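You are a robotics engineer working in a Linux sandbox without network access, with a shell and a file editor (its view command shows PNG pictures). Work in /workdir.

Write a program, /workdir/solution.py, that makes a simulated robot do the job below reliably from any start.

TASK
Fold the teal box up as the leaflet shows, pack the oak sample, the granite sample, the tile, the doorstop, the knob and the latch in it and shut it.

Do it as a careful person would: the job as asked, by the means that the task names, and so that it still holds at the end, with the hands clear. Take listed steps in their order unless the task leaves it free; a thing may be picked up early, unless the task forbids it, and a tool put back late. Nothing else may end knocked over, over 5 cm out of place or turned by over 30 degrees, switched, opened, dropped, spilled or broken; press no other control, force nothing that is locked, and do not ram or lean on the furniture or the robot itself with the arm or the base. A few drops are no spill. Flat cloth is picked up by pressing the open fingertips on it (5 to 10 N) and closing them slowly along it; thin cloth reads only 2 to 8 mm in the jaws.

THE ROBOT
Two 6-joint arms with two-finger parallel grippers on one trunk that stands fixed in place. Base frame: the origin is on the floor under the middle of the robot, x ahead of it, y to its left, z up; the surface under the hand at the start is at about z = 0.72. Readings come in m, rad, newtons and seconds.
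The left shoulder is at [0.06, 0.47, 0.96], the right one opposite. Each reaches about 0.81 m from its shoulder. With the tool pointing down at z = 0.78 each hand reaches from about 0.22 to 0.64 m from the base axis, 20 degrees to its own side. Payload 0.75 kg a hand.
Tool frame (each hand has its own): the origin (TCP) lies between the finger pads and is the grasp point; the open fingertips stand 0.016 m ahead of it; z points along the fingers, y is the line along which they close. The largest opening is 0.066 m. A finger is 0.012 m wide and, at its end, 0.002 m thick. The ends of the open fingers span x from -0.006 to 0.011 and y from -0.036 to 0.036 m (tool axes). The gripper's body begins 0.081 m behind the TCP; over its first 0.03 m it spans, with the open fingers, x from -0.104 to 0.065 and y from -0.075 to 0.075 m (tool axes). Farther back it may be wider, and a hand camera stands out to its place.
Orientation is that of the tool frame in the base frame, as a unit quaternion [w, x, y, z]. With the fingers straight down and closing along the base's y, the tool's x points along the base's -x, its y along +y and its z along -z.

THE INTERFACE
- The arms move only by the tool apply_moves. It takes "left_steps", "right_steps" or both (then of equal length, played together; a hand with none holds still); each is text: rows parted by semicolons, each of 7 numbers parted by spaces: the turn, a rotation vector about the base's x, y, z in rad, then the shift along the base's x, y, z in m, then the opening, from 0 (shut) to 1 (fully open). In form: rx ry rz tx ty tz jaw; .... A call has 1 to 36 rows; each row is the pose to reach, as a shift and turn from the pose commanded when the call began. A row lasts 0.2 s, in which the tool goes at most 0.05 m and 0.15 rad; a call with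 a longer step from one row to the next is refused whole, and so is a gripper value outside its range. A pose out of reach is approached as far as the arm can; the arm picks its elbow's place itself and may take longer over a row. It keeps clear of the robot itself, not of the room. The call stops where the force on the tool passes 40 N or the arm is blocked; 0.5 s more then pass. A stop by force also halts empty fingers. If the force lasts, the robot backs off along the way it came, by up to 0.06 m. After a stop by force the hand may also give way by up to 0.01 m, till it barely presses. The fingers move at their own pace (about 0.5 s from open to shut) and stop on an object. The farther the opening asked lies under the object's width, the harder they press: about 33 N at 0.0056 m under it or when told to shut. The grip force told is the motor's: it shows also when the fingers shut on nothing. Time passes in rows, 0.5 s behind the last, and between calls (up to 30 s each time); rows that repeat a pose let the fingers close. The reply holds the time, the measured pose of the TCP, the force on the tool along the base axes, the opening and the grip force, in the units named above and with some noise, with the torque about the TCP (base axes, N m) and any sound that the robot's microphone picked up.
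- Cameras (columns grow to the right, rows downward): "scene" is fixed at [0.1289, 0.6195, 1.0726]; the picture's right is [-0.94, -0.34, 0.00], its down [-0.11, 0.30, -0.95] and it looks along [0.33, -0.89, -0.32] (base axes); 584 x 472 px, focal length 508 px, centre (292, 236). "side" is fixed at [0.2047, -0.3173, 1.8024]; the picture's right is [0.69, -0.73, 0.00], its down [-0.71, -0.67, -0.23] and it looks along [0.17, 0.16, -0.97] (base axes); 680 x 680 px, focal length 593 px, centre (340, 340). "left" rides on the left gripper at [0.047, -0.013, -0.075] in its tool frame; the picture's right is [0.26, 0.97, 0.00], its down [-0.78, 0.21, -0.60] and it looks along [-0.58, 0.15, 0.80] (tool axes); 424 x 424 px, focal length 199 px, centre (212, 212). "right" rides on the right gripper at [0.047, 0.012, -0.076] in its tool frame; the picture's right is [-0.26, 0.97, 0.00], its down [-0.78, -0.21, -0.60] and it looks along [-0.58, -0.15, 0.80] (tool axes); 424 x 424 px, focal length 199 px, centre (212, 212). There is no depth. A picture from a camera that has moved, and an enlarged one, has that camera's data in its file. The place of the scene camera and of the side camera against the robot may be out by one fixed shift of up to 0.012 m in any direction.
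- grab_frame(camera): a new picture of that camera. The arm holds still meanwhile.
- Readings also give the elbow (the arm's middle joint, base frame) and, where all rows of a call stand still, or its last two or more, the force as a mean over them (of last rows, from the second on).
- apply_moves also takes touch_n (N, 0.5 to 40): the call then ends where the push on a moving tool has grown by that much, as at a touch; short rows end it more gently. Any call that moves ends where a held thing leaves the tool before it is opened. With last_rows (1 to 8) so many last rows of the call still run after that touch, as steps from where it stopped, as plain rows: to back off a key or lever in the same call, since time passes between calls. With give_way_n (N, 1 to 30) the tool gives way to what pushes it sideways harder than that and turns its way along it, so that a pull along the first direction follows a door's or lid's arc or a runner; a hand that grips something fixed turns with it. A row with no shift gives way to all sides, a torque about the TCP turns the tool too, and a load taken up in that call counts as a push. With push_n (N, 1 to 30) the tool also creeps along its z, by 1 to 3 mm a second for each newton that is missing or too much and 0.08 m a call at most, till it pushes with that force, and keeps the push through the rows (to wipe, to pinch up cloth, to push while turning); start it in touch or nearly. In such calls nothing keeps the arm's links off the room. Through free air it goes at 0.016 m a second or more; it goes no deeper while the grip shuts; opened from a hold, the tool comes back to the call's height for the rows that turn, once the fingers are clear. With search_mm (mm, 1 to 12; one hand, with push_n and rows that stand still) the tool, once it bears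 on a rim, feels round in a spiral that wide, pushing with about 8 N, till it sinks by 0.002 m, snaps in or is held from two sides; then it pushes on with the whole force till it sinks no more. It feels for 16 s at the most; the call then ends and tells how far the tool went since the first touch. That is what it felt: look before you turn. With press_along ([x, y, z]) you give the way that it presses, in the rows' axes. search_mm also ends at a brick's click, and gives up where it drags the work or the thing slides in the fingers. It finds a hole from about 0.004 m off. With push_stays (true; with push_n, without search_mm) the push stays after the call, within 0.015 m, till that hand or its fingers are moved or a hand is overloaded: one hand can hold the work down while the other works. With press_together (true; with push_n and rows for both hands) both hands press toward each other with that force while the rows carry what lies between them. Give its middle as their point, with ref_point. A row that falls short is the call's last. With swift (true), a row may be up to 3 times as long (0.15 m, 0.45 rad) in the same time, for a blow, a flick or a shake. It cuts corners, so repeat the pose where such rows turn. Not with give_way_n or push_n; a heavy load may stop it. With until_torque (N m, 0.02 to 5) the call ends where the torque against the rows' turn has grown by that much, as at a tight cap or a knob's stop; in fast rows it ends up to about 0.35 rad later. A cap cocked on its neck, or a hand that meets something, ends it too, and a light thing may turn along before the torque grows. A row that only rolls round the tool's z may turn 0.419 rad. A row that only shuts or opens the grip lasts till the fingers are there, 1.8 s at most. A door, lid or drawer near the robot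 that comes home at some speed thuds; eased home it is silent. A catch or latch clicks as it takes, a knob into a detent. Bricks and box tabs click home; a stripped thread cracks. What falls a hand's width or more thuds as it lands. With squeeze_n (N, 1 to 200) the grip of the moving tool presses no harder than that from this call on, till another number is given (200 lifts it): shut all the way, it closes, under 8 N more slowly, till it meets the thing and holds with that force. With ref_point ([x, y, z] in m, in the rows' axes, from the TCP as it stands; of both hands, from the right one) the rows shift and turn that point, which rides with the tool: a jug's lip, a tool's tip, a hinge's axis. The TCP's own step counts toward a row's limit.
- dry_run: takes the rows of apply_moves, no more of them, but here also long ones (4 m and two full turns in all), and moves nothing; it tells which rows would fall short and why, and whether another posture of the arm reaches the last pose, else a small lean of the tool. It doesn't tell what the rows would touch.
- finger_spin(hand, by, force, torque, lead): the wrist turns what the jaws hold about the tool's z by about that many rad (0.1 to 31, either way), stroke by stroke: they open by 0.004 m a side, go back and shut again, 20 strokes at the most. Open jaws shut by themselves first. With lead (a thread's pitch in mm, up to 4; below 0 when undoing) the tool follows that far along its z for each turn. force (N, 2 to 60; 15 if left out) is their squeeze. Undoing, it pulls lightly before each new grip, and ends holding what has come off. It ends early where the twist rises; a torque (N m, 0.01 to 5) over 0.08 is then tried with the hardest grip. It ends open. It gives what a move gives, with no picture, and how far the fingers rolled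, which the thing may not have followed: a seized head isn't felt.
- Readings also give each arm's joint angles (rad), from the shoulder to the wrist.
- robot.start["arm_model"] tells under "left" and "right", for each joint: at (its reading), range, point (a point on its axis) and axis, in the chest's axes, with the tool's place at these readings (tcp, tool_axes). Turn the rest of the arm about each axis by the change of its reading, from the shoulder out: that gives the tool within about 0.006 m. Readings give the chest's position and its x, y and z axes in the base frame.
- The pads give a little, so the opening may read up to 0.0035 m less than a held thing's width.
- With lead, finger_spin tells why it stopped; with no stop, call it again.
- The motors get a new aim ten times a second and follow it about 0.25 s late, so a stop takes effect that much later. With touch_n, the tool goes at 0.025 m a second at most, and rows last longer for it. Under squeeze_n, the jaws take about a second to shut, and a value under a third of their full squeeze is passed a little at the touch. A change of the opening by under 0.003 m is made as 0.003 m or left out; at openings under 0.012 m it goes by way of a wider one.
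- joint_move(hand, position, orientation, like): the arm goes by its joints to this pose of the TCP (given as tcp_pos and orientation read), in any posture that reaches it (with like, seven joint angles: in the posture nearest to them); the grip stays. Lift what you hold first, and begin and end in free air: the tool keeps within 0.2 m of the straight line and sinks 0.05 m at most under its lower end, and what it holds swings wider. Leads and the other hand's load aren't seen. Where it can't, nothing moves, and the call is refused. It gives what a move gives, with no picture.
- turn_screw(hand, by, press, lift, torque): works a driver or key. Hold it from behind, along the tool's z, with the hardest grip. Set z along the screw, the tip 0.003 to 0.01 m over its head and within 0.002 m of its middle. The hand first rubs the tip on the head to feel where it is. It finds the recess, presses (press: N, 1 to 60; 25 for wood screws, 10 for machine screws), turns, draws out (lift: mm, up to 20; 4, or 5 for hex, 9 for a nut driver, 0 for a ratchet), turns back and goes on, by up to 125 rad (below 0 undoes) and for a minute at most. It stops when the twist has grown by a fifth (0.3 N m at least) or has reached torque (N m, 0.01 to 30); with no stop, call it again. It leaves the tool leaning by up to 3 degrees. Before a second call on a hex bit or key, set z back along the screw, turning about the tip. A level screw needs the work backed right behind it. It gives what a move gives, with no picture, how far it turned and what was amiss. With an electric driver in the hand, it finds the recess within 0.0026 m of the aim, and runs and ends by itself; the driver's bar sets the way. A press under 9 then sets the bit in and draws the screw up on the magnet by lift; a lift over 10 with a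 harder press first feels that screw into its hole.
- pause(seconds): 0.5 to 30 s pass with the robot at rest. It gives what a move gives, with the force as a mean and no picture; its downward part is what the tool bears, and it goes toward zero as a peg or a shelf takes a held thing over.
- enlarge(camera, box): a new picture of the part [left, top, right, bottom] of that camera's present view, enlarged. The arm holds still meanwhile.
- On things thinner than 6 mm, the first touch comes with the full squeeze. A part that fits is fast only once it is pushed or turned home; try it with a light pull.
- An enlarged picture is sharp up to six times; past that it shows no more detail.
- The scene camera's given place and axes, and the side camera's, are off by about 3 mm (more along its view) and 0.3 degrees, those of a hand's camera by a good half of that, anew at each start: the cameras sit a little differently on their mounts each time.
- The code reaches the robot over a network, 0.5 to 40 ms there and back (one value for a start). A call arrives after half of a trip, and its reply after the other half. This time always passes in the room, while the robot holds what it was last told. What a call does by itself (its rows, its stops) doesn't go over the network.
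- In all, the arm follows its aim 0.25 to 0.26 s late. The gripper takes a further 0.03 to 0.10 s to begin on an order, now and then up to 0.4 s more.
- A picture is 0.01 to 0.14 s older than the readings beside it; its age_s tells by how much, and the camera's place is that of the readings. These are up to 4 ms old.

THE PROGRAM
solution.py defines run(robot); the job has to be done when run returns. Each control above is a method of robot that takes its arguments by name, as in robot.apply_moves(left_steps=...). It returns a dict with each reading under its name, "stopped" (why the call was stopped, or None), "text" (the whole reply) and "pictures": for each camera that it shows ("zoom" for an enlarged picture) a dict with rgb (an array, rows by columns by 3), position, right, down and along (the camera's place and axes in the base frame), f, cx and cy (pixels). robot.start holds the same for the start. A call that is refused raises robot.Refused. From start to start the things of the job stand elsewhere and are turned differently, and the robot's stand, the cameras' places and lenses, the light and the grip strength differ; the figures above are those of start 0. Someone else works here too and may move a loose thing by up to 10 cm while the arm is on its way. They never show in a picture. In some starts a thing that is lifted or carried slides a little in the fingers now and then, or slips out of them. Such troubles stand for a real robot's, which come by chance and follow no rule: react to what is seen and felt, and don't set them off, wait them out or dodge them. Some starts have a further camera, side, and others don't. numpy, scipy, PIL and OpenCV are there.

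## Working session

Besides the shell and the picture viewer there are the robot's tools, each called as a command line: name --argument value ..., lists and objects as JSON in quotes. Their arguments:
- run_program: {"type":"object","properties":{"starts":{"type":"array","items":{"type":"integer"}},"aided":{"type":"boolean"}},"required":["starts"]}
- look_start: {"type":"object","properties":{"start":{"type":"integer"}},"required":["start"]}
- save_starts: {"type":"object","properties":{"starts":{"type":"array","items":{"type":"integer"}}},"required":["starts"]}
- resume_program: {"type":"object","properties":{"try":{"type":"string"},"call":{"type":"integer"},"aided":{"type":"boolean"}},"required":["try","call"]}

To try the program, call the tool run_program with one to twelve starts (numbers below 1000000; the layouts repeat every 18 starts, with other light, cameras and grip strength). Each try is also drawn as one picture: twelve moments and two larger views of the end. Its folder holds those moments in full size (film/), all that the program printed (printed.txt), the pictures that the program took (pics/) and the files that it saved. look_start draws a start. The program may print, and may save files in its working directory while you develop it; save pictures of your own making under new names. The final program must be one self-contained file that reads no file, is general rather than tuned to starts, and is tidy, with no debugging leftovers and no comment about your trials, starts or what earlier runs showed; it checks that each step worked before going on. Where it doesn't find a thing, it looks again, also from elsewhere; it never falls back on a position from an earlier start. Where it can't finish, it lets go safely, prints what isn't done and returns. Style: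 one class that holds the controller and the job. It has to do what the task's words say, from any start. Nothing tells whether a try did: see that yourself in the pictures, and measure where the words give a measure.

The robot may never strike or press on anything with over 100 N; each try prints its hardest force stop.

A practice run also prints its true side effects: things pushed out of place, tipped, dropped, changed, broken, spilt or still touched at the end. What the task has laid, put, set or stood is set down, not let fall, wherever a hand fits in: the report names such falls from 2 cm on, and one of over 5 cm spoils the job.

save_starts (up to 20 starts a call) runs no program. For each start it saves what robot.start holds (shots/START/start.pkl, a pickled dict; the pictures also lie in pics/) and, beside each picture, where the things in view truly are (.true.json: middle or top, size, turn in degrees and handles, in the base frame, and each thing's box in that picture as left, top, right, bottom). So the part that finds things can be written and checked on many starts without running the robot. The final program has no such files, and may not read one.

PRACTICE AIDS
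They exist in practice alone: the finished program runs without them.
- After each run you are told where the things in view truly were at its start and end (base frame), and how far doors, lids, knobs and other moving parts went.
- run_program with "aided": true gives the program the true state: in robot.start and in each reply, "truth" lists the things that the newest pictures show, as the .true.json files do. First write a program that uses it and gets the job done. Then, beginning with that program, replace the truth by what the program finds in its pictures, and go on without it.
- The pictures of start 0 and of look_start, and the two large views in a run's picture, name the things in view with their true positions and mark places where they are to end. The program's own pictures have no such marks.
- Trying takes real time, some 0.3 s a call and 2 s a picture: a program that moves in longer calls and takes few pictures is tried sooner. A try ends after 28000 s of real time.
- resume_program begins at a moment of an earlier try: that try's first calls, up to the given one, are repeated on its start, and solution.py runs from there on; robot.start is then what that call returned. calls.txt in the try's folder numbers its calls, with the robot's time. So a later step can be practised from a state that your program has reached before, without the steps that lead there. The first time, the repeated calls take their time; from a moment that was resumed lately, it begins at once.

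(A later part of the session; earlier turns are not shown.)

```bash
cd /workdir/dev && cat c.py
```

```text
class Slip(Exception):
    """A step went otherwise than it should; it can be tried again."""


class OutOfReach(Slip):
    """A hand did not get to where it should."""


class Stuck(Exception):
    """The job cannot go on."""


class BoxPacker:
    """Folds the mailer box, packs it and shuts it, going by what the cameras on the hands see."""

    # ------------------------------------------------------------ driving the arms
    def __init__(self, robot):
        self.robot = robot
        self.arms = {hand: SimpleNamespace(errors=np.zeros(12), offset=np.zeros(6), way=np.zeros(6), trim=np.zeros((2, 6)),
                                           push=np.zeros(3), roll=ROLLS[0], jaw=OPEN) for hand in HANDS}
        self.place = vec(0, 0, 0)
        self.bends = dict.fromkeys(PANELS, 0.0)
        self.leaflet = on_table((NEAREST_LEAFLET, 0, 0)) @ np.diag((1, 9, 1, 1))
        self.table = None
        self.things = {}
        self.packed = {}
        self.tries = collections.Counter()
        self.attempt = 0
        self.clicks = 0
        self.doubts = []
        self.handling = False
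        self.read(robot.start)
        for hand in HANDS:
            self.lose_track(hand)

    @property
    def box(self):
        return on_table(self.place)

    @property
    def locked(self):
        return self.clicks >= 2 and self.bends['front'] > 75

    def height(self, **bends):
        return max(rim_points({**self.bends, **bends})[:, 2].max(), 25)

    def read(self, reply):
        self.clicks += sum(line.count('click') for line in reply.get('text', '').splitlines() if line.startswith('heard'))
        for hand, arm in self.arms.items():
            if hand + '_tcp_pos' in reply:
                arm.q = np.delete(reply[hand + '_joint angles'], 2) * JOINT_SIGN[hand]
                arm.width, arm.force = reply[hand + '_width'] * 1000, reply[hand + '_force']
        return reply

    def hand(self, hand):
        """Where a hand is, in the base frame."""
        return forward(hand, self.arms[hand].q + self.arms[hand].offset)

    def aim(self, hand):
        return forward(hand, self.arms[hand].want + self.arms[hand].offset)

    def lose_track(self, hand):
        """After a stop, an arm's command is only known to lie near its reading."""
        arm = self.arms[hand]
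        arm.command, arm.want = forward(hand, arm.q) @ inverse(TIPS), arm.q
        arm.push, arm.lost = np.zeros(3), True

    def reset(self, hand, q):
        """Go by the joints to a posture, so that the command is known again."""
        arm, tcp = self.arms[hand], forward(hand, q) @ inverse(TIPS)
        before = arm.q
        reply = self.read(self.robot.joint_move(
            hand=hand, position=list(tcp[:3, 3] / 1000), like=list(np.insert(q * JOINT_SIGN[hand], 2, 0)),
            orientation=list(np.roll(Rotation.from_matrix(tcp[:3, :3]).as_quat(), 1))))
        self.lose_track(hand)
        if reply['stopped']:
            raise Slip(reply['stopped'])
        arm.command, arm.way, arm.lost = tcp, np.sign(arm.q - before), False

    def lead(self, hand, q):
        """How far the command has to lead the joints, against their friction and the wanted push."""
        arm, frames, rates = self.arms[hand], chain(hand, q), joint_rates(hand, q)
        points, tips, along = frames[:6, :3, 3], frames[6, :3, 3], frames[6, :3, 2]
        weight = 1.2 * points[2] + 0.9 * (tips - 215 * along) + 1.1 * (tips - 125 * along) - 3.2 * points[1]
        load = -np.cross(rates[1, 3:], weight)[2] / 1040
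        rising = vec(2.2, -4.5 * load, 1, 3.5, 3, 3) / 1000 + arm.trim[0]
        falling = vec(-2.2, -29.5 * load, -13, -2.5, -5, -4) / 1000 + arm.trim[1]
        return (rising * (1 + arm.way) + falling * (1 - arm.way)) / 2 + rates[:, :3] @ arm.push / JOINT_STIFFNESS

    def command(self, hand, q):
        arm = self.arms[hand]
        arm.way = np.clip(arm.way + (q - arm.want) / 0.0007, -1, 1)
        arm.want = q
        return forward(hand, q + self.lead(hand, q)) @ inverse(TIPS)

    def send(self, hand, commands, **options):
        """Play commanded frames of the TCP; tells whether one of them was out of reach."""
        arm, rows, short = self.arms[hand], [], False
        last = arm.command
        for command in commands:
            distance, angle = gap(last, command)
            count = int(max(distance / 48, angle / 8.2)) + 1
            rows += [blend(last, command, (i + 1) / count) for i in range(count)]
            last = command
        for i in range(0, len(rows), 36):
            text = '; '.join(' '.join('%.5f' % value for value in (
                *turn_between(arm.command, row), *(row - arm.command)[:3, 3] / 1000, arm.jaw / OPEN))
                for row in rows[i:i + 36])
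            reply = self.read(self.robot.apply_moves(**{hand + '_steps': text}, **options))
            arm.command = rows[i:i + 36][-1]
            short |= 'out of reach' in reply['text']
            if reply['stopped']:
                for either in HANDS:
                    self.lose_track(either)
                raise Slip(reply['stopped'])
        arm.lost |= short
        return short

    def move(self, hand, path, step=30.0, twist=6.0, push=None, settle=False, frame=None):
        """Take a hand through frames given in the box's frame; `push` is the force to end with."""
        arm = self.arms[hand]
        last, goals = self.aim(hand), []
        for goal in (self.box if frame is None else frame) @ np.reshape(path, (-1, 4, 4)) @ arm.roll:
            distance, angle = gap(last, goal)
            count = int(max(distance / step, angle / twist)) + 1
            goals += [blend(last, goal, (i + 1) / count) for i in range(count)]
            last = goal
        pushes = [arm.push] * len(goals)
        if push is not None:
            push = self.box[:3, :3] @ (vec(0, 0, -push) if np.isscalar(push) else vec(*push))
            goals += goals[-1:] * (3 - len(goals))
            pushes = np.linspace(arm.push, push, len(goals) + 1)[1:]
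        commands = []
        for goal, arm.push in zip(goals, pushes):
            q = follow(hand, goal, arm.want + arm.offset) - arm.offset
            for between in np.linspace(arm.want, q, int(np.abs(q - arm.want).max() / 0.18) + 2)[1:]:
                commands.append(self.command(hand, between))
        if self.send(hand, commands) and gap(self.hand(hand), self.aim(hand))[0] > 10:
            self.lose_track(hand)
            raise OutOfReach('a pose was out of reach')
        if settle:
            self.settle(hand)

    def settle(self, hand):
        """Work off what is left between a free hand and its aim."""
        arm = self.arms[hand]
        for tries in range(3):
            distance, angle = gap(self.hand(hand), self.aim(hand))
            if distance < 1.2 and angle < 0.8 or tries == 2 and distance < 3:
                return
            if distance > 18 or distance > 7 and arm.force @ (self.hand(hand) - self.aim(hand))[:3, 3] > 14 * distance:
                raise Slip('the %s hand met something on its way' % hand)
            error = arm.want - arm.q
            large = np.abs(error) > vec(1, 0.8, 1, 2.5, 2, 4) / 1000
            gain = np.where(error * arm.way > 0, 0.9, 0.5)
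            arm.trim[(arm.way < 0) * 1, np.arange(6)] += np.clip(error, -0.008, 0.008) * large * gain
            arm.trim = np.clip(arm.trim, -0.012, 0.012)
            arm.way = np.where(large, np.sign(error), arm.way)
            self.send(hand, [self.command(hand, arm.want)])

    def press(self, hand, frame, newtons):
        """Press a hand down at a frame, till about this force is felt."""
        push = newtons / 4
        for _ in range(3):
            self.move(hand, frame, push=push)
            missing = newtons - self.arms[hand].force[2]
            if missing < 3:
                return
            push = min(push + 0.8 * missing, 30)

    def jaws(self, hand, width, squeeze=200):
        arm = self.arms[hand]
        arm.jaw = min(width, OPEN)
        self.send(hand, [arm.command], squeeze_n=squeeze)
        return arm.width

    def grip(self, hand, least, most, squeeze=200):
        """Shut the jaws on something that should be this thick."""
        if not least < self.jaws(hand, 0, squeeze) < most:
            raise Slip('the %s hand holds %.1f mm' % (hand, self.arms[hand].width))

    def wait(self, seconds):
        self.read(self.robot.pause(seconds=seconds))

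    def glide(self, hand, postures):
        if len(postures):
            self.send(hand, [self.command(hand, q - self.arms[hand].offset) for q in postures])

    def rise(self, hand, height):
        arm = self.arms[hand]
        arm.push = np.zeros(3)
        self.glide(hand, lift(hand, arm.want + arm.offset, height)[1:])

    def travel(self, hand, goal):
        """By the joints to a posture in the air, in an arc that is high enough to pass the box and the leaflet."""
        arm = self.arms[hand]
        if arm.lost:
            self.lose_track(hand)
            with contextlib.suppress(self.robot.Refused):
                self.reset(hand, arm.q - vec(0, 0.03, 0, 0, 0, 0))
        start = arm.want + arm.offset
        shares = np.linspace(0, 1, int(np.abs(goal - start).max() / 0.13) + 2)
        for arc in (0, 0.08, 0.16, 0.28, 0.4):
            path = start + np.outer(shares, goal - start)
            path[:, 1] -= arc * np.minimum(2 * np.sin(np.pi * shares), 1)
            points = apply(np.array([forward(hand, q) for q in path]), np.r_[HAND_HULL, [(0, 0, 10)]])
            margins = np.minimum(points[..., 2] - TABLE - self.height(), self.clearance(points)).min(1)
            if np.all(margins > np.minimum(np.interp(shares, (0, 1), margins[[0, -1]]) - 4, 25)):
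                break
        self.glide(hand, path[1:])
        if arm.lost or np.abs(arm.q - arm.want).max() > 0.4:
            self.reset(hand, arm.want)

    def choose_posture(self, hand, path, rolls):
        """The roll of the hand and the posture to begin a path in: roomy all along, and near the present one."""
        paths = np.array([path @ roll for roll in rolls])
        rooms, firsts = self.rooms(hand, paths), backward(hand, paths[:, 0])
        if rooms.max() < -8:
            raise Slip('there is no room for the %s hand' % hand)
        scores = np.minimum(rooms, 18) - np.abs(firsts - self.arms[hand].q).sum(-1)
        wrist, roll = np.unravel_index(scores.argmax(), scores.shape)
        return rolls[roll], firsts[wrist, roll]

    def approach(self, hand, path, width, frame=None, rolls=ROLLS):
        """Bring a hand from above to the first frame of a path."""
        arm, height = self.arms[hand], self.height() + 45
        roll, posture = self.choose_posture(hand, (self.box if frame is None else frame) @ np.array(path), rolls)
        self.rise(hand, height)
        arm.roll, arm.jaw = roll, min(width, OPEN)
        descent = lift(hand, posture, height)[::-1]
        self.travel(hand, descent[0])
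        self.glide(hand, descent[1:])

    def park(self, hand):
        spot = shift(300, 420 if hand == 'left' else -420, 1020)
        if gap(self.hand(hand), spot)[0] > 20:
            self.approach(hand, [spot @ DOWN], OPEN, BASE)

    def let_go(self):
        """Loosen both hands from whatever they touch and draw them back."""
        for hand, arm in self.arms.items():
            for _ in range(3):
                try:
                    if self.hand(hand)[2, 3] < TABLE + 260:
                        if arm.jaw < arm.width - 2:
                            self.jaws(hand, arm.width + 16)
                        away = shift(z=10) @ self.aim(hand) @ shift(z=-45)
                        if self.room(hand, away[None], ROLLS[:1]) > -5:
                            self.move(hand, away @ arm.roll, push=0, frame=BASE)
                        self.rise(hand, self.height() + 60)
                    break
                except Slip:
                    continue

    # ------------------------------------------------------------ finding room
    def clearance(self, points):
        """Distance of points from the leaflet, which leans back from its foot."""
        ahead, aside, height = np.moveaxis(apply(inverse(self.leaflet), points), -1, 0)
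        return np.maximum(0.8 * (0.73 * height - ahead), np.maximum(np.abs(aside) - 215, height - 270))

    def within_table(self, points):
        cells = np.clip((points[..., :2] - TABLE_CORNER) / TABLE_STEP, 0, vec(*self.table.shape[::-1]) - 1).astype(int)
        return self.table[cells[..., 1], cells[..., 0]]

    def rooms(self, hand, paths):
        """Least margin of paths (..., n, 4, 4) to the joints' limits, the robot's plate, the leaflet and the table.

        The first axis tells which way the wrist is bent. Where it is nearly straight, the rolls have little margin."""
        q = np.unwrap(backward(hand, paths), axis=-2) - self.arms[hand].offset
        joints = np.minimum(q - JOINT_LOW, JOINT_HIGH - q) * vec(100, 250, 80, 150, 100, 150)
        joints[..., 3::2] *= np.minimum(np.abs(q[..., 4:5]), 0.7)
        swing = np.abs(np.diff(q[..., 3], prepend=q[..., :1, 3])).max(-1)
        points = apply(paths, HAND_HULL)
        around = np.minimum(self.clearance(points), points[..., 2] - TABLE + 5).min((-1, -2))
        rooms = np.minimum(np.minimum(joints.min((-1, -2)), 25 * (2 - swing)), around)
        near = (rooms > -15) & (points[..., 0].min((-1, -2)) < PLATE_FRONT + 45)
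        x, _, z = np.moveaxis(apply(forward(hand, q[near]), OPEN_HULL), -1, 0)  # the robot goes by its own readings
        rooms[near] = np.minimum(rooms[near], np.maximum(x - PLATE_FRONT, z - PLATE_TOP).min((-1, -2)) + 4)
        return rooms

    def room(self, hand, paths, rolls=ROLLS):
        return np.max([self.rooms(hand, paths @ roll) for roll in rolls], (0, 1))

    def in_tray(self, place):
        return np.abs(apply(inverse(self.box), vec(*place[:2], TABLE))[:2]).max() < 96

    def gaps_to(self, places, points):
        """How far the low parts of the box, at these places, stay from points of the table (last axis)."""
        rim = rim_points(self.bends)
        local = apply(inverse(on_table(places)), np.insert(points, 2, TABLE, 1))[..., :2]
        apart = cKDTree(rim[rim[:, 2] < 35, :2]).query(local, distance_upper_bound=120)[0]
        return np.where(np.abs(local).max(-1) < 100, 0, apart)

    def box_room(self, places, support=(), berth=0.0):
        """Least margin of the box at these places to what is around it, beyond a berth for the things.

        The floor and the panels named need the table under them."""
        frames = on_table(places)
        points = apply(frames, rim_points(self.bends))
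        room = np.minimum(self.clearance(points), np.where(points[..., 2] > TABLE + 30, points[..., 0] - PLATE_FRONT, 99)).min(-1)
        for name, place in self.things.items():
            if not self.in_tray(place):
                room = np.minimum(room, self.gaps_to(places, place[None, :2])[:, 0] - KINDS[name].radius - berth)
        corners = np.concatenate([PANELS[name].outline for name in ('floor', *support)])
        return np.minimum(room, self.within_table(apply(frames, np.insert(corners, 2, 0, 1))).min(-1) + 15)

    def room_for(self, places, needs, support=(), berth=0.0):
        """Least margin at each place of the box, for these (hand, path) needs."""
        room = self.box_room(places, support, berth)
        for hand, path in needs:
            good = room > -15
            room[good] = np.minimum(room[good], self.room(hand, on_table(places[good])[:, None] @ np.array(path)))
        return room

    def handles(self):
        """Grips on the side walls to slide the box by: the wall, the hand's angle, and the place along the wall."""
        if self.bends['back'] > 45:
            return {}
        sides = sorted((side for side in SIDES if self.bends[side] > RAISED), key=lambda side: self.bends[side] < 60)
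        return {(side, angle, along): facing(PANELS[side].hinge, angle, HANDLE, along)
                for side in sides for angle in [max(65, self.bends[side])] for along in (0, -45, 45)}

    def routes(self, place):
        """Ways for the box to a place: straight, or with one part of the change made first or last."""
        for first in ((0.5, 0.5, 0.5), (1, 0, 0), (0, 1, 0), (1, 1, 0), (0, 0, 1), (1, 0, 1), (0, 1, 1)):
            corners = (self.place, self.place + (place - self.place) * first, place)
            yield np.concatenate([np.linspace(a, b, int(np.abs((b - a) * (1, 1, 3)).max() / 20) + 2)
                                  for a, b in zip(corners, corners[1:])])

    def plan_slide(self, needs, support, handles, berth=0.0):
        """The route and the handle that give these needs the most room; no route if the box stands well enough."""
        plan = SimpleNamespace(route=None, room=self.room_for(self.place[None], needs, support, berth)[0])
        if plan.room > 8.5 or not handles:
            return plan
        places = grid_of(range(270, 561, 10), range(-680, 61, 20), range(-56, 57, 8))
        rooms = np.concatenate([self.room_for(part, needs, support, berth) for part in np.array_split(places, 8)])
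        scores = np.minimum(rooms, 28) - np.linalg.norm((places - self.place) * (1, 1, 3), axis=1) / 80
        best = plan.room + 3
        for i in np.argsort(-scores)[:60]:
            for route in self.routes(places[i]):
                if scores[i] <= best:
                    return plan
                passing = self.box_room(route, (), berth)
                score = scores[i] + 3 * min(passing.min() - min(passing[0], 6) + 1, 0)
                for key, handle in handles.items() if score > best else ():
                    path = on_table(route) @ handle
                    path = np.r_[path[:1] @ shift(z=-50), path, path[-1:] @ shift(z=-50)]
                    room = self.room('right', path)
                    carried = min(score, 3 * room)
                    if carried > best and room > -4:
                        best, plan = carried, SimpleNamespace(route=route, room=rooms[i] + carried - scores[i], key=key,
                                                              handle=handle, path=inverse(self.box) @ path[1:-1])
        return plan

    def slide(self, plan):
        """Slide the box along a route, by the handle that the right hand holds."""
        route = plan.route + np.linspace(self.place - plan.route[0], 0, len(plan.route))
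        frames = on_table(route) @ plan.handle
        step, twist = (10, 3) if self.packed else (21, 7)
        try:
            self.move('right', shift(z=1) @ frames, step=step, twist=twist, frame=BASE)
            self.place = route[-1]
        except OutOfReach:
            self.place = route[max(np.argmin([gap(frame, self.hand('right'))[0] for frame in frames]) - 1, 0)]
        self.move('right', plan.handle)

    def make_room(self, needs, support=(), clearing=True, berth=0.0):
        """Slide the box to where the hands can do what comes next; things that lie in its way are set aside."""
        for _ in range(2):
            plan = self.plan_slide(needs, support, self.handles(), berth)
            if plan.room < 6 and self.things and clearing:
                free = self.plan_slide(needs, support, self.handles(), berth=-np.inf)
                if free.route is not None and free.room > plan.room + 4:
                    self.clear_way(free.route)
                    plan = self.plan_slide(needs, support, self.handles())
            if plan.route is None:
                return
            side, angle, along = plan.key
            self.watch('left')
            self.take_flap(side, angle, 49, HANDLE, plan.path, along)
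            self.slide(plan)
            self.jaws('right', 22)
            self.move('right', plan.handle @ shift(z=-50))
            self.survey({side: max(self.bends[side], 32)})
            if self.room_for(self.place[None], needs, support)[0] > 3:
                return
```

```bash
cd /workdir/dev && cat l.py j.py
```

```text
    # ------------------------------------------------------------ looking
    def state(self):
        return np.r_[self.place, [self.bends[name] for name in NAMES], self.arms['left'].errors, self.arms['right'].errors]

    def adopt(self, state):
        self.place, self.bends = state[PLACE], dict(zip(NAMES, state[BENDS]))
        if self.bends['front'] > 75:  # the front wall stays upright only when it is rolled in
            self.bends.update(rim=LOCKED['rim'], inner=LOCKED['inner'])

    def view(self, hand, part=None):
        """A picture by a hand's camera, or an enlarged one of a part of its view."""
        reply = self.robot.grab_frame(camera=hand) if part is None else self.robot.enlarge(camera=hand, box=part)
        view = make_view(self.read(reply)['pictures'][hand if part is None else 'zoom'], hand, self.arms[hand].q)
        set_camera(view, self.arms[hand].errors)
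        return view

    def close_up(self, hand):
        """An enlarged picture of the part of a hand's view that holds the box."""
        arm = self.arms[hand]
        lens = SimpleNamespace(hand=hand, q=arm.q, **arm.lens)
        set_camera(lens, arm.errors)
        pixels = project(lens, apply(self.box, rim_points(self.bends)))
        size = min(arm.fingers.shape)
        half = np.clip(np.ptp(pixels, axis=0).max() / 2 + 25, 40, size / 2)
        middle = np.clip((pixels.min(0) + pixels.max(0)) / 2, half, size - half)
        return self.view(hand, [int(value) for value in (*middle - half, *middle + half)])

    def point_at(self, hand, tips, target, across, rolls=ROLLS):
        """Hold an open hand at `tips`, pointing at a target; its picture's width lies along the heading `across`."""
        along = (target - tips) / np.linalg.norm(target - tips)
        side = np.cross(turn('z', across)[:3, 0], along)
        side /= np.linalg.norm(side)
        frame = shift(*tips)
        frame[:3, :3] = np.c_[side, np.cross(along, side), along]
        if self.room(hand, frame[None], rolls) < 3:
            return False
        distance, angle = gap(self.hand(hand), frame @ self.arms[hand].roll)
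        if distance > 30 or angle > 6 or self.arms[hand].width < OPEN - 2:
            self.approach(hand, [frame], OPEN, BASE, rolls)
        return True

    def watch(self, hand, aside=0.0):
        """Hold a hand well away on its own side, looking at the box."""
        target = vec(*apply(self.box, vec(0, -40, 0))[:2], TABLE + 20)
        y = max(self.place[1] + 430, 180) if hand == 'left' else min(self.place[1] - 430, -400)
        for x in (340 + aside, 380, 420):
            if self.point_at(hand, vec(x, y, TABLE + 310), target, 0):
                return
        self.park(hand)

    def overlook(self, hand, target, aside=0.0):
        """Hold a hand high over a point of the table, or as near there as it gets."""
        out = target[:2] + (aside - 30, 0) - SHOULDER[hand][:2]
        for reach in (460, 420, 380, 340):
            tips = SHOULDER[hand][:2] + out * min(1, reach / np.linalg.norm(out))
            if self.point_at(hand, vec(max(tips[0], 270), tips[1], TABLE + 330), vec(*target[:2], TABLE), self.place[2] + 90):
                return

    def survey(self, expected=None):
        """Look at the box with both hands, from elsewhere too if need be; the bends named may have changed so."""
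        loose, earlier, guess = expected or {}, self.state(), self.state()
        guess[BENDS] = [loose.get(name, self.bends[name]) for name in NAMES]
        for aside in (0, 90, -60):
            for hand in HANDS:
                self.rise(hand, max(self.height(), self.height(**loose)) + 45)
            self.watch('left', aside)
            self.overlook('right', apply(self.box, vec(0, -50, 0)), aside)
            views = [self.view('right'), self.view('left') if aside else self.close_up('left')]
            found = max((match(views, start, loose, (42, 42, 12)) for start in (guess, earlier)),
                        key=lambda result: result.merit)
            for start, names, ranges in ((guess, loose, (150, 150, 42)), (None, NAMES[1:], (24, 24, 6))):
                if found.agreement < 0.93:
                    start = np.r_[found.state[:BENDS.stop], guess[BENDS.stop:]] if start is None else start
                    found = max(found, match(views, start, names, ranges), key=lambda result: result.merit)
            if found.agreement > 0.85:
                return self.adopt(found.state)
        raise Stuck('the box is not to be made out')

    def check_box(self, hand, held=0.0):
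        """The state as one hand sees it from just over the work, past a thing of radius `held` that it holds."""
        view, guess, tips = self.view(hand), self.state(), self.hand(hand)[:3, 3]
        size = 1.3 * held * view.f / np.linalg.norm(tips - view.camera[:3, 3])
        cv2.circle(view.shows, project(view, tips).astype(int), int(size), 0, -1)
        spread = spreads((1.5, 1.5, 0.4), [name != 'floor' for name in NAMES], np.zeros(12))
        state = fit([view], guess, guess, spread, (8, 5, 3, 2, 2))[0]
        (fine, _), (rough, count) = (agreement([view], state_frames(state), slack) for slack in (3, 15))
        if max(fine, rough) < 0.65 and count > 15 and all(np.linalg.norm(tips - spot) > 12 for spot in self.doubts):
            self.doubts.append(tips)  # a view that has misled once is not heeded again
            raise Slip('the box is not where it was')
        return state

    def glance(self, hand):
        self.adopt(self.check_box(hand))

    def spot(self, hand, name):
        """Find a thing again in one hand's view; its turn is given nearest to the one known."""
        known, view = self.things[name], prepare(self.view(hand), self.arms[hand].fingers)
        found = find_things([view], [name], known[:2] - 62, known[:2] + 62)
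        if name not in found:
            raise Slip('the %s is not where it was' % name)
        place, kind = found[name], KINDS[name]
        while abs(place[2] - known[2]) > 90:
            place[:2] += 2 * kind.hold * turn('z', place[2])[:2, 0]
            place[2] -= np.copysign(180, place[2] - known[2])
        if kind.round:
            place[2] = known[2]
        self.things[name] = place
        return place

    def calibrate(self, hand):
        """Learn an arm's errors from pictures of the flat blank, taken in many postures."""
        arm, views = self.arms[hand], []
        side = 1 if hand == 'left' else -1
        outline = apply(self.box, rim_points(self.bends))
        for i, (x, y, height, lean_x, lean_y) in enumerate(CALIBRATION_SPOTS):
            tips = vec(x, side * y, TABLE + height)
            ahead = tips + height * vec(lean_x, -side * lean_y, -1)
            target = outline[np.linalg.norm(outline - ahead, axis=1).argmin()].copy()
            target[2] = min(target[2], tips[2] - 0.7 * np.linalg.norm((target - tips)[:2]))
            if self.point_at(hand, tips, target, 90 * (i % 2), ROLLS[i // 2 % 2:][:1]) \
                    or self.point_at(hand, tips, target, 90 * (i % 2)):
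                views.append(self.view(hand))
        grey = usual_grey(views)
        arm.lens, arm.fingers = dict(mount=views[0].mount, f=views[0].f, centre=views[0].centre), finger_mask(grey)
        return [prepare(view, arm.fingers) for view in views], mount_shift(views[0], grey)

    def get_ready(self):
        """Find the blank, learn the arms' errors on it, and find the leaflet, the table and the things."""
        self.park('left')
        self.find_blank()
        prior = np.r_[self.place, np.zeros(len(self.state()) - 3)]
        spread, views = spreads((50, 50, 20), 0, UNKNOWN_ARM), []
        for hand in ('right', 'left'):
            more, (mount, misfit) = self.calibrate(hand)
            self.park(hand)
            if misfit < 0.7 and np.abs(mount).max() < 12:
                prior[ERRORS[hand]][6:9], spread[ERRORS[hand]][6:9] = mount, 0.6
            views += more
            state, offsets = fit(views, self.state(), prior, spread, (40, 30, 20, 12, 8, 5, 3, 2, 2))
            self.place = state[PLACE]
            for name, arm in self.arms.items():
                arm.errors = state[ERRORS[name]]
                arm.offset = arm.errors[:6]
            if agreement(more, state_frames(state))[0] < 0.85:
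                raise Stuck('the %s hand does not make out the blank' % hand)
        self.leaflet = on_table(find_leaflet([view for view in views if view.hand == 'right'])[0])
        self.table = table_map(views + self.look_for_things(views))

    def find_blank(self):
        for y in (-250, -50, -450):
            self.point_at('right', vec(340, min(y, -150), TABLE + 340), vec(400, y, TABLE), 90)
            view = self.view('right')
            self.place = search_place([view], self.bends, vec(400, y + 50, 0), (200, 300, 80), (25, 25, 8))
            state = fit([view], self.state(), self.state(), spreads((100, 100, 30), 0, UNKNOWN_ARM), (25, 15, 8, 5, 3))[0]
            share, count = agreement([view], state_frames(state))
            if share > 0.85 and count > 80:
                self.place, self.arms['right'].errors = state[PLACE], state[ERRORS['right']]
                return
        raise Stuck('the blank is not to be seen')

    def look_for_things(self, earlier=()):
        """Look the tray and the table over, and again from elsewhere, till every thing has been found."""
        x, y, _ = self.place
        views, tray = [], [(('right', x - 40, y), ('right', x + 60, y))] * int(self.locked)
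        for spots in (*tray, *SEARCH_SPOTS):
            for hand, *target in spots:
                self.park(HANDS[hand == 'left'])
                self.overlook(hand, vec(*target))
                views.append(prepare(self.view(hand), self.arms[hand].fingers))
            found = find_things([*earlier, *views], LOOKS, vec(150, min(y - 130, -450)), vec(800, 520))
            if len(found) == len(KINDS):
                break
        for name, place in found.items():
            self.note_place(name, place)
        missing = [name for name in KINDS if name not in found and name not in self.packed]
        if missing:
            raise Stuck('not to be seen: ' + ', '.join(missing))
        return views

    # ------------------------------------------------------------ folding
    def take_hold(self, path, opening, hand='right'):
        """Come to the first frame of a path, look, and go on to the second; `path` gives the frames afresh."""
        self.approach(hand, path(), opening)
        self.glance(hand)
        self.move(hand, path()[:2], step=15, settle=True)
        return path()

    def hold_down(self, hand, path):
        self.approach(hand, path, 0)
        self.move(hand, shift(z=8) @ path[-1], settle=True)
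        self.press(hand, path[-1], 20)

    @staticmethod
    def ear_pinch(ear, angle, width, height=0.0):
        """The inner fingertip stands just behind an ear's hinge, the outer one beyond the ear's end."""
        inward = -5 * np.sign(PANELS[ear].hinge[0, 1] * PANELS[ear].hinge[0, 3])
        return facing(PANELS[ear].hinge @ shift(-3.2, inward, CARD / 2 + height), angle, 0, off=width / 2)

    def pinch_path(self, ear):
        return [self.ear_pinch(ear, 87.6, 63, 45)] + [self.ear_pinch(ear, angle, 60) for angle in sweep(88, 138)]

    def handiest_ear(self, ears):
        def room(ear):
            corners = apply(self.box, np.insert(PANELS[ear].outline, 2, 0, 1))
            return min(self.room('right', self.box @ self.pinch_path(ear)), self.within_table(corners).min() + 10, 30) \
                - 4 * self.tries['tip ear', (ear,), 0]
        return max(ears, key=room)

    def tip_ear(self, ear):
        """Tip a flat ear up by its end edge, so that it can be taken hold of."""
        arm = self.arms['right']
        self.make_room([('right', self.pinch_path(ear))], (ear,))
        self.approach('right', self.pinch_path(ear), OPEN)
        self.glance('right')
        level = (87.4, 88.8, 86.0, 87.4)[self.attempt % 4]  # the arm's true tilt is not known that well
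        self.move('right', self.ear_pinch(ear, level, 64, 5), settle=True)
        self.move('right', self.ear_pinch(ear, level, 64), push=8)
        if self.jaws('right', 0, squeeze=7) > 52:
            self.move('right', self.ear_pinch(ear, 93, arm.width), twist=0.5, push=16)
        for angle in (102, 120, 138):
            if arm.width > 45:
                self.move('right', self.ear_pinch(ear, angle, arm.width), twist=2.4)
        if arm.width <= 45:
            self.move('right', shift(z=10) @ self.aim('right') @ arm.roll, push=0, frame=BASE)
            raise Slip('the ear slid out from between the fingers')
        width = arm.width
        self.jaws('right', OPEN)
        self.move('right', self.ear_pinch(ear, 110, (width + OPEN) / 2))
        self.move('right', self.ear_pinch(ear, 110, OPEN, 45), push=0)

    @staticmethod
    def ear_edges(ear, angle, height=0.0, outward=0.0):
        """The fingers lie against the long edges of a tipped ear, whose side wall stands at `angle`."""
        hinge = PANELS[PANELS[ear].parent].hinge
        along = 126 * np.sign(hinge[1, 1] * PANELS[ear].hinge[1, 3])
        return facing(hinge @ turn('y', -angle) @ shift(25.4 + outward, along, 4.5 + height), 90, 0)

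    @staticmethod
    def wall_path(side, first=65, top=140):
        hinge = PANELS[side].hinge
        return [facing(hinge, first, 74, off=22)] + [facing(hinge, angle, 26) for angle in sweep(first, top)]

    def raise_side(self, ear):
        """Hold a tipped ear by its edges, take the blank to where there is room, and turn the side wall up a little."""
        side, lifting = PANELS[ear].parent, [self.ear_edges(ear, angle) for angle in sweep(0, 56)]
        plan = self.plan_slide([('right', lifting), ('right', self.wall_path(side))], (), {ear: lifting[0]})
        onward = [*plan.path, *plan.path[-1] @ inverse(lifting[0]) @ lifting] if plan.route is not None else lifting
        self.take_hold(lambda: [self.ear_edges(ear, 0, 45), lifting[0], *onward], 60)
        self.grip('right', 36, 48, squeeze=25)
        if plan.route is not None:
            self.slide(plan)
        self.move('right', lifting)
        self.wait(5)
        self.move('right', [self.ear_edges(ear, angle) for angle in sweep(46, 28)])
        self.jaws('right', 49)
        self.arms['right'].jaw = 58
        self.move('right', [self.ear_edges(ear, 28, 10, 3), self.ear_edges(ear, 28, 60, 3)], step=12)

    def take_flap(self, name, angle, length, radius, path, along=0.0):
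        """Shut the jaws on a flap's faces, `radius` from its hinge; the hand may point more steeply than the flap lies."""
        hinge, slant = PANELS[name].hinge, np.radians(angle - self.bends[name])
        out = (radius - 3 * np.sin(slant)) * np.cos(slant)
        outer, inner = length * np.sin(slant) + CARD / 2, out * np.tan(slant) - CARD / 2
        off = (outer + inner) / 2
        self.take_hold(lambda: [facing(hinge, angle, reach, along, off) for reach in (length + 25, out)] + list(path),
                       max(outer - inner + 10, 26))
        self.grip('right', 1.5, 26)
        self.move('right', facing(hinge, angle, radius, along), step=6)
        if self.arms['right'].width < 1.2:
            raise Slip('the %s has slid out of the fingers' % name)

    def stand_side(self, side):
        """Bend a side wall far past upright and hold it there, so that it springs back to about upright."""
        hinge, first = PANELS[side].hinge, max(65, self.bends[side])
        top = 140 if max(self.bends[ear] for ear in EARS if PANELS[ear].parent == side) < 50 else 92  # ears meet the floor
        path = self.wall_path(side, first, top)
        self.make_room([('right', path)])
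        self.take_flap(side, first, 49, 26, path[1:])
        self.move('right', path[1:])
        self.wait(20)
        self.move('right', [facing(hinge, angle, 26) for angle in sweep(top, 82)])
        self.jaws('right', 22)
        self.move('right', facing(hinge, 82, 74))

    def ear_grip(self, ear, angle, out=42.0, depth=14.0):
        """The hand comes down along the hinge of an upright ear and has it between the fingers."""
        hinge = crease(ear, self.bends)
        up = np.sign(hinge[2, 1])
        return hinge @ turn('y', -angle) @ shift(out, up * (21.7 - depth), 0) @ turn('x', 90 * up)

    def ear_path(self, ear):
        rest = self.bends[ear]
        return [self.ear_grip(ear, rest, depth=-35)] + [self.ear_grip(ear, angle) for angle in sweep(rest, 158)]

    def turn_ears(self, *ears):
        """Turn the ears of one side wall in, while the left hand holds the front flap down."""
        tips = shift(-55 if ears[0][-1] == '+' else 55, 183, CARD) @ turn('x', -35) @ DOWN @ turn('z', 90)
        hold = [shift(z=40) @ tips, tips]
        self.make_room([('left', hold)] + [('right', self.ear_path(ear)) for ear in ears], ('front', 'inner'))
        self.hold_down('left', hold)
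        for ear in ears:
            side = PANELS[ear].parent
            path = self.take_hold(lambda: self.ear_path(ear), 24)
            self.grip('right', 1.5, 9)
            self.move('right', path[2:], twist=8)
            self.wait(15)
            self.bends[side] = 88.0  # the ear draws its wall upright, from where that springs back a little
            self.move('right', [self.ear_grip(ear, angle) for angle in sweep(158, 90)], twist=8)
            self.jaws('right', 16)
            self.move('right', self.ear_grip(ear, 90, depth=-30))
            self.bends.update({ear: 89.0, side: 82.0})
        self.move('left', hold[0], push=0)

    @staticmethod
    def tipping(wall, grip, top):
        """A path that comes to a grip on the tray and tips the tray over a wall's hinge."""
        hinge = PANELS[wall].hinge
        return [grip @ shift(z=-55)] + [hinge @ turn('y', angle) @ inverse(hinge) @ grip for angle in sweep(0, top)]

    def tip_tray(self, path, newtons, seconds, opening):
        """The table bends the flat wall that the tray is tipped over, which then stands off it."""
        self.move('right', path[2:], push=newtons)
        self.wait(seconds)
        self.move('right', path[:0:-1], push=0)
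        self.jaws('right', opening)
        self.move('right', path[0])

    def start_front(self):
        def path():
            return self.tipping('front', self.ear_grip('front ear-', self.bends['front ear-'], 32, 28), 50)
        self.make_room([('right', path())], ('front',))
        frames = self.take_hold(path, 22)
        self.grip('right', 1.5, 9)
        self.tip_tray(frames, 10, 10, 16)

    def raise_front(self):
        """Take the whole front flap deep between the fingers and bring the front wall upright."""
        hinge = PANELS['front'].hinge
        path = [facing(hinge, angle, 34) for angle in sweep(45, 90)]
        self.make_room([('right', [facing(hinge, 45, 120, off=24)] + path)])
        self.take_flap('front', 45, 94, 43, path)
        self.jaws('right', 10)
        self.move('right', path[0], step=6)
        self.grip('right', 1.2, 6)
        self.move('right', path)
        self.wait(15)
        self.move('right', [facing(hinge, angle, 34) for angle in sweep(90, 50)])
        self.jaws('right', 30)
        self.move('right', facing(hinge, 50, 125))

    @staticmethod
    def rim_grip(front, rim, out=1.3):
        """The fingertips lie on the narrow rim, and the fingers keep the inner wall in line with it."""
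        return facing(crease('rim', {'front': front}), rim, out)

    def curl_path(self):
        front, rim = self.bends['front'], self.bends['rim']
        return [self.rim_grip(front, rim, 85), self.rim_grip(front - 1, rim)] \
            + [self.rim_grip(front - 6, angle) for angle in sweep(rim, 146 - front)]

    def curl_rim(self):
        """Bend the crease at the front wall's top, while the wall is kept low."""
        self.make_room([('right', self.curl_path())])
        path = self.take_hold(self.curl_path, 26)
        front = self.bends['front']
        self.check_box('right')
        self.grip('right', 1.5, 9)
        self.move('right', path[2:], push=5)
        self.wait(10)
        self.move('right', [self.rim_grip(front - 3, angle) for angle in sweep(141 - front, 50)], push=0)
        self.jaws('right', 24)
        self.move('right', self.rim_grip(front - 3, 50, 85))

    @staticmethod
    def astride(y, z, lean, width):
        """The fingers stand astride the front wall, the outer one's tip at y and z."""
        return facing(shift(0, y, z) @ turn('z', 90), 90 - lean, 0, off=-width / 2)

    def roll_in(self):
        """The right hand holds the floor down; the left one stands the front wall up and rolls its top over the ears."""
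        tips = shift(0, -42, CARD) @ turn('x', 28) @ DOWN
        hold = [shift(z=60) @ tips, tips]
        path = [self.astride(*key[:4]) for key in ROLLING]
        self.make_room([('left', path), ('right', hold)])
        self.hold_down('right', hold)
        self.approach('left', path, 50)
        self.glance('left')
        for frame, (*_, width, push) in zip(path[1:], ROLLING[1:]):
            self.arms['left'].jaw = width
            if not self.rub('left', frame, push):
                self.press('right', tips, 20)
        self.seat_tabs('left')
        self.move('right', hold[0], push=0)

    def seat_tabs(self, hand):
        """Squeeze the front wall's layers together, so that the tabs get over their slots, and stroke them down."""
        for _ in range(3):
            width = self.jaws(hand, 0)
            if width < 9.6:
                break
            self.jaws(hand, width + 5)  # rocking the fingers lifts the tabs, which scrape on the floor
            self.rub(hand, self.astride(103.5, 15, -6, width + 4), 0)
            self.jaws(hand, 0)
            self.rub(hand, self.astride(103, 17, 5, (width + 9) / 2), 0)
        for height in (12, 7):
            self.jaws(hand, 0)
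            self.jaws(hand, 0, squeeze=6)
            self.rub(hand, self.astride(103, height, 0, 9), 8)
            if self.clicks >= 2:
                break
        self.jaws(hand, 24, squeeze=6)
        self.move(hand, self.astride(110, 90, 0, 24), push=0)

    def rub(self, hand, frame, push):
        """Move with the card between the fingers; the robot stops short of the end if the card gives way."""
        try:
            self.move(hand, frame, step=10, twist=4, push=push)
        except Slip as trouble:
            if 'left the tool' not in str(trouble):
                raise
            arm = self.arms[hand]
            arm.way = vec(0, -1, -1, 0, 0, 0)  # such a stop leaves the arm hanging below its command
            arm.command = self.command(hand, arm.q)
            return False
        return True

    @staticmethod
    def front_grip(height=26.0):
        return facing(shift(0, 98.1, CARD / 2) @ turn('z', 90), 90, height)

    def lock_front(self):
        """Press on the front wall's top, so that its tabs click into their slots; if they don't, seat them anew."""
        press = [self.front_grip(height) @ turn('z', 90) for height in (75, 51)]
        pinch = [self.front_grip(80), self.front_grip(18)]
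        hand = max(HANDS, key=lambda hand: self.room_for(self.place[None], [(hand, press), (hand, pinch)])[0])
        self.make_room([(hand, press), (hand, pinch)])
        self.park(HANDS[hand == 'left'])
        self.approach(hand, press, OPEN)
        self.glance(hand)
        self.move(hand, shift(z=8) @ press[1], settle=True)
        self.press(hand, press[1], 25)
        self.move(hand, press[0], push=0)
        if not self.locked:
            self.take_hold(lambda: pinch, 46, hand=hand)
            self.seat_tabs(hand)

    def start_back(self):
        path = self.tipping('back', self.front_grip(), 75)
        self.make_room([('right', path)], ('back',))
        self.take_hold(lambda: path, 30)
        self.grip('right', 5, 11)
        self.tip_tray(path, 5, 5, 30)
```

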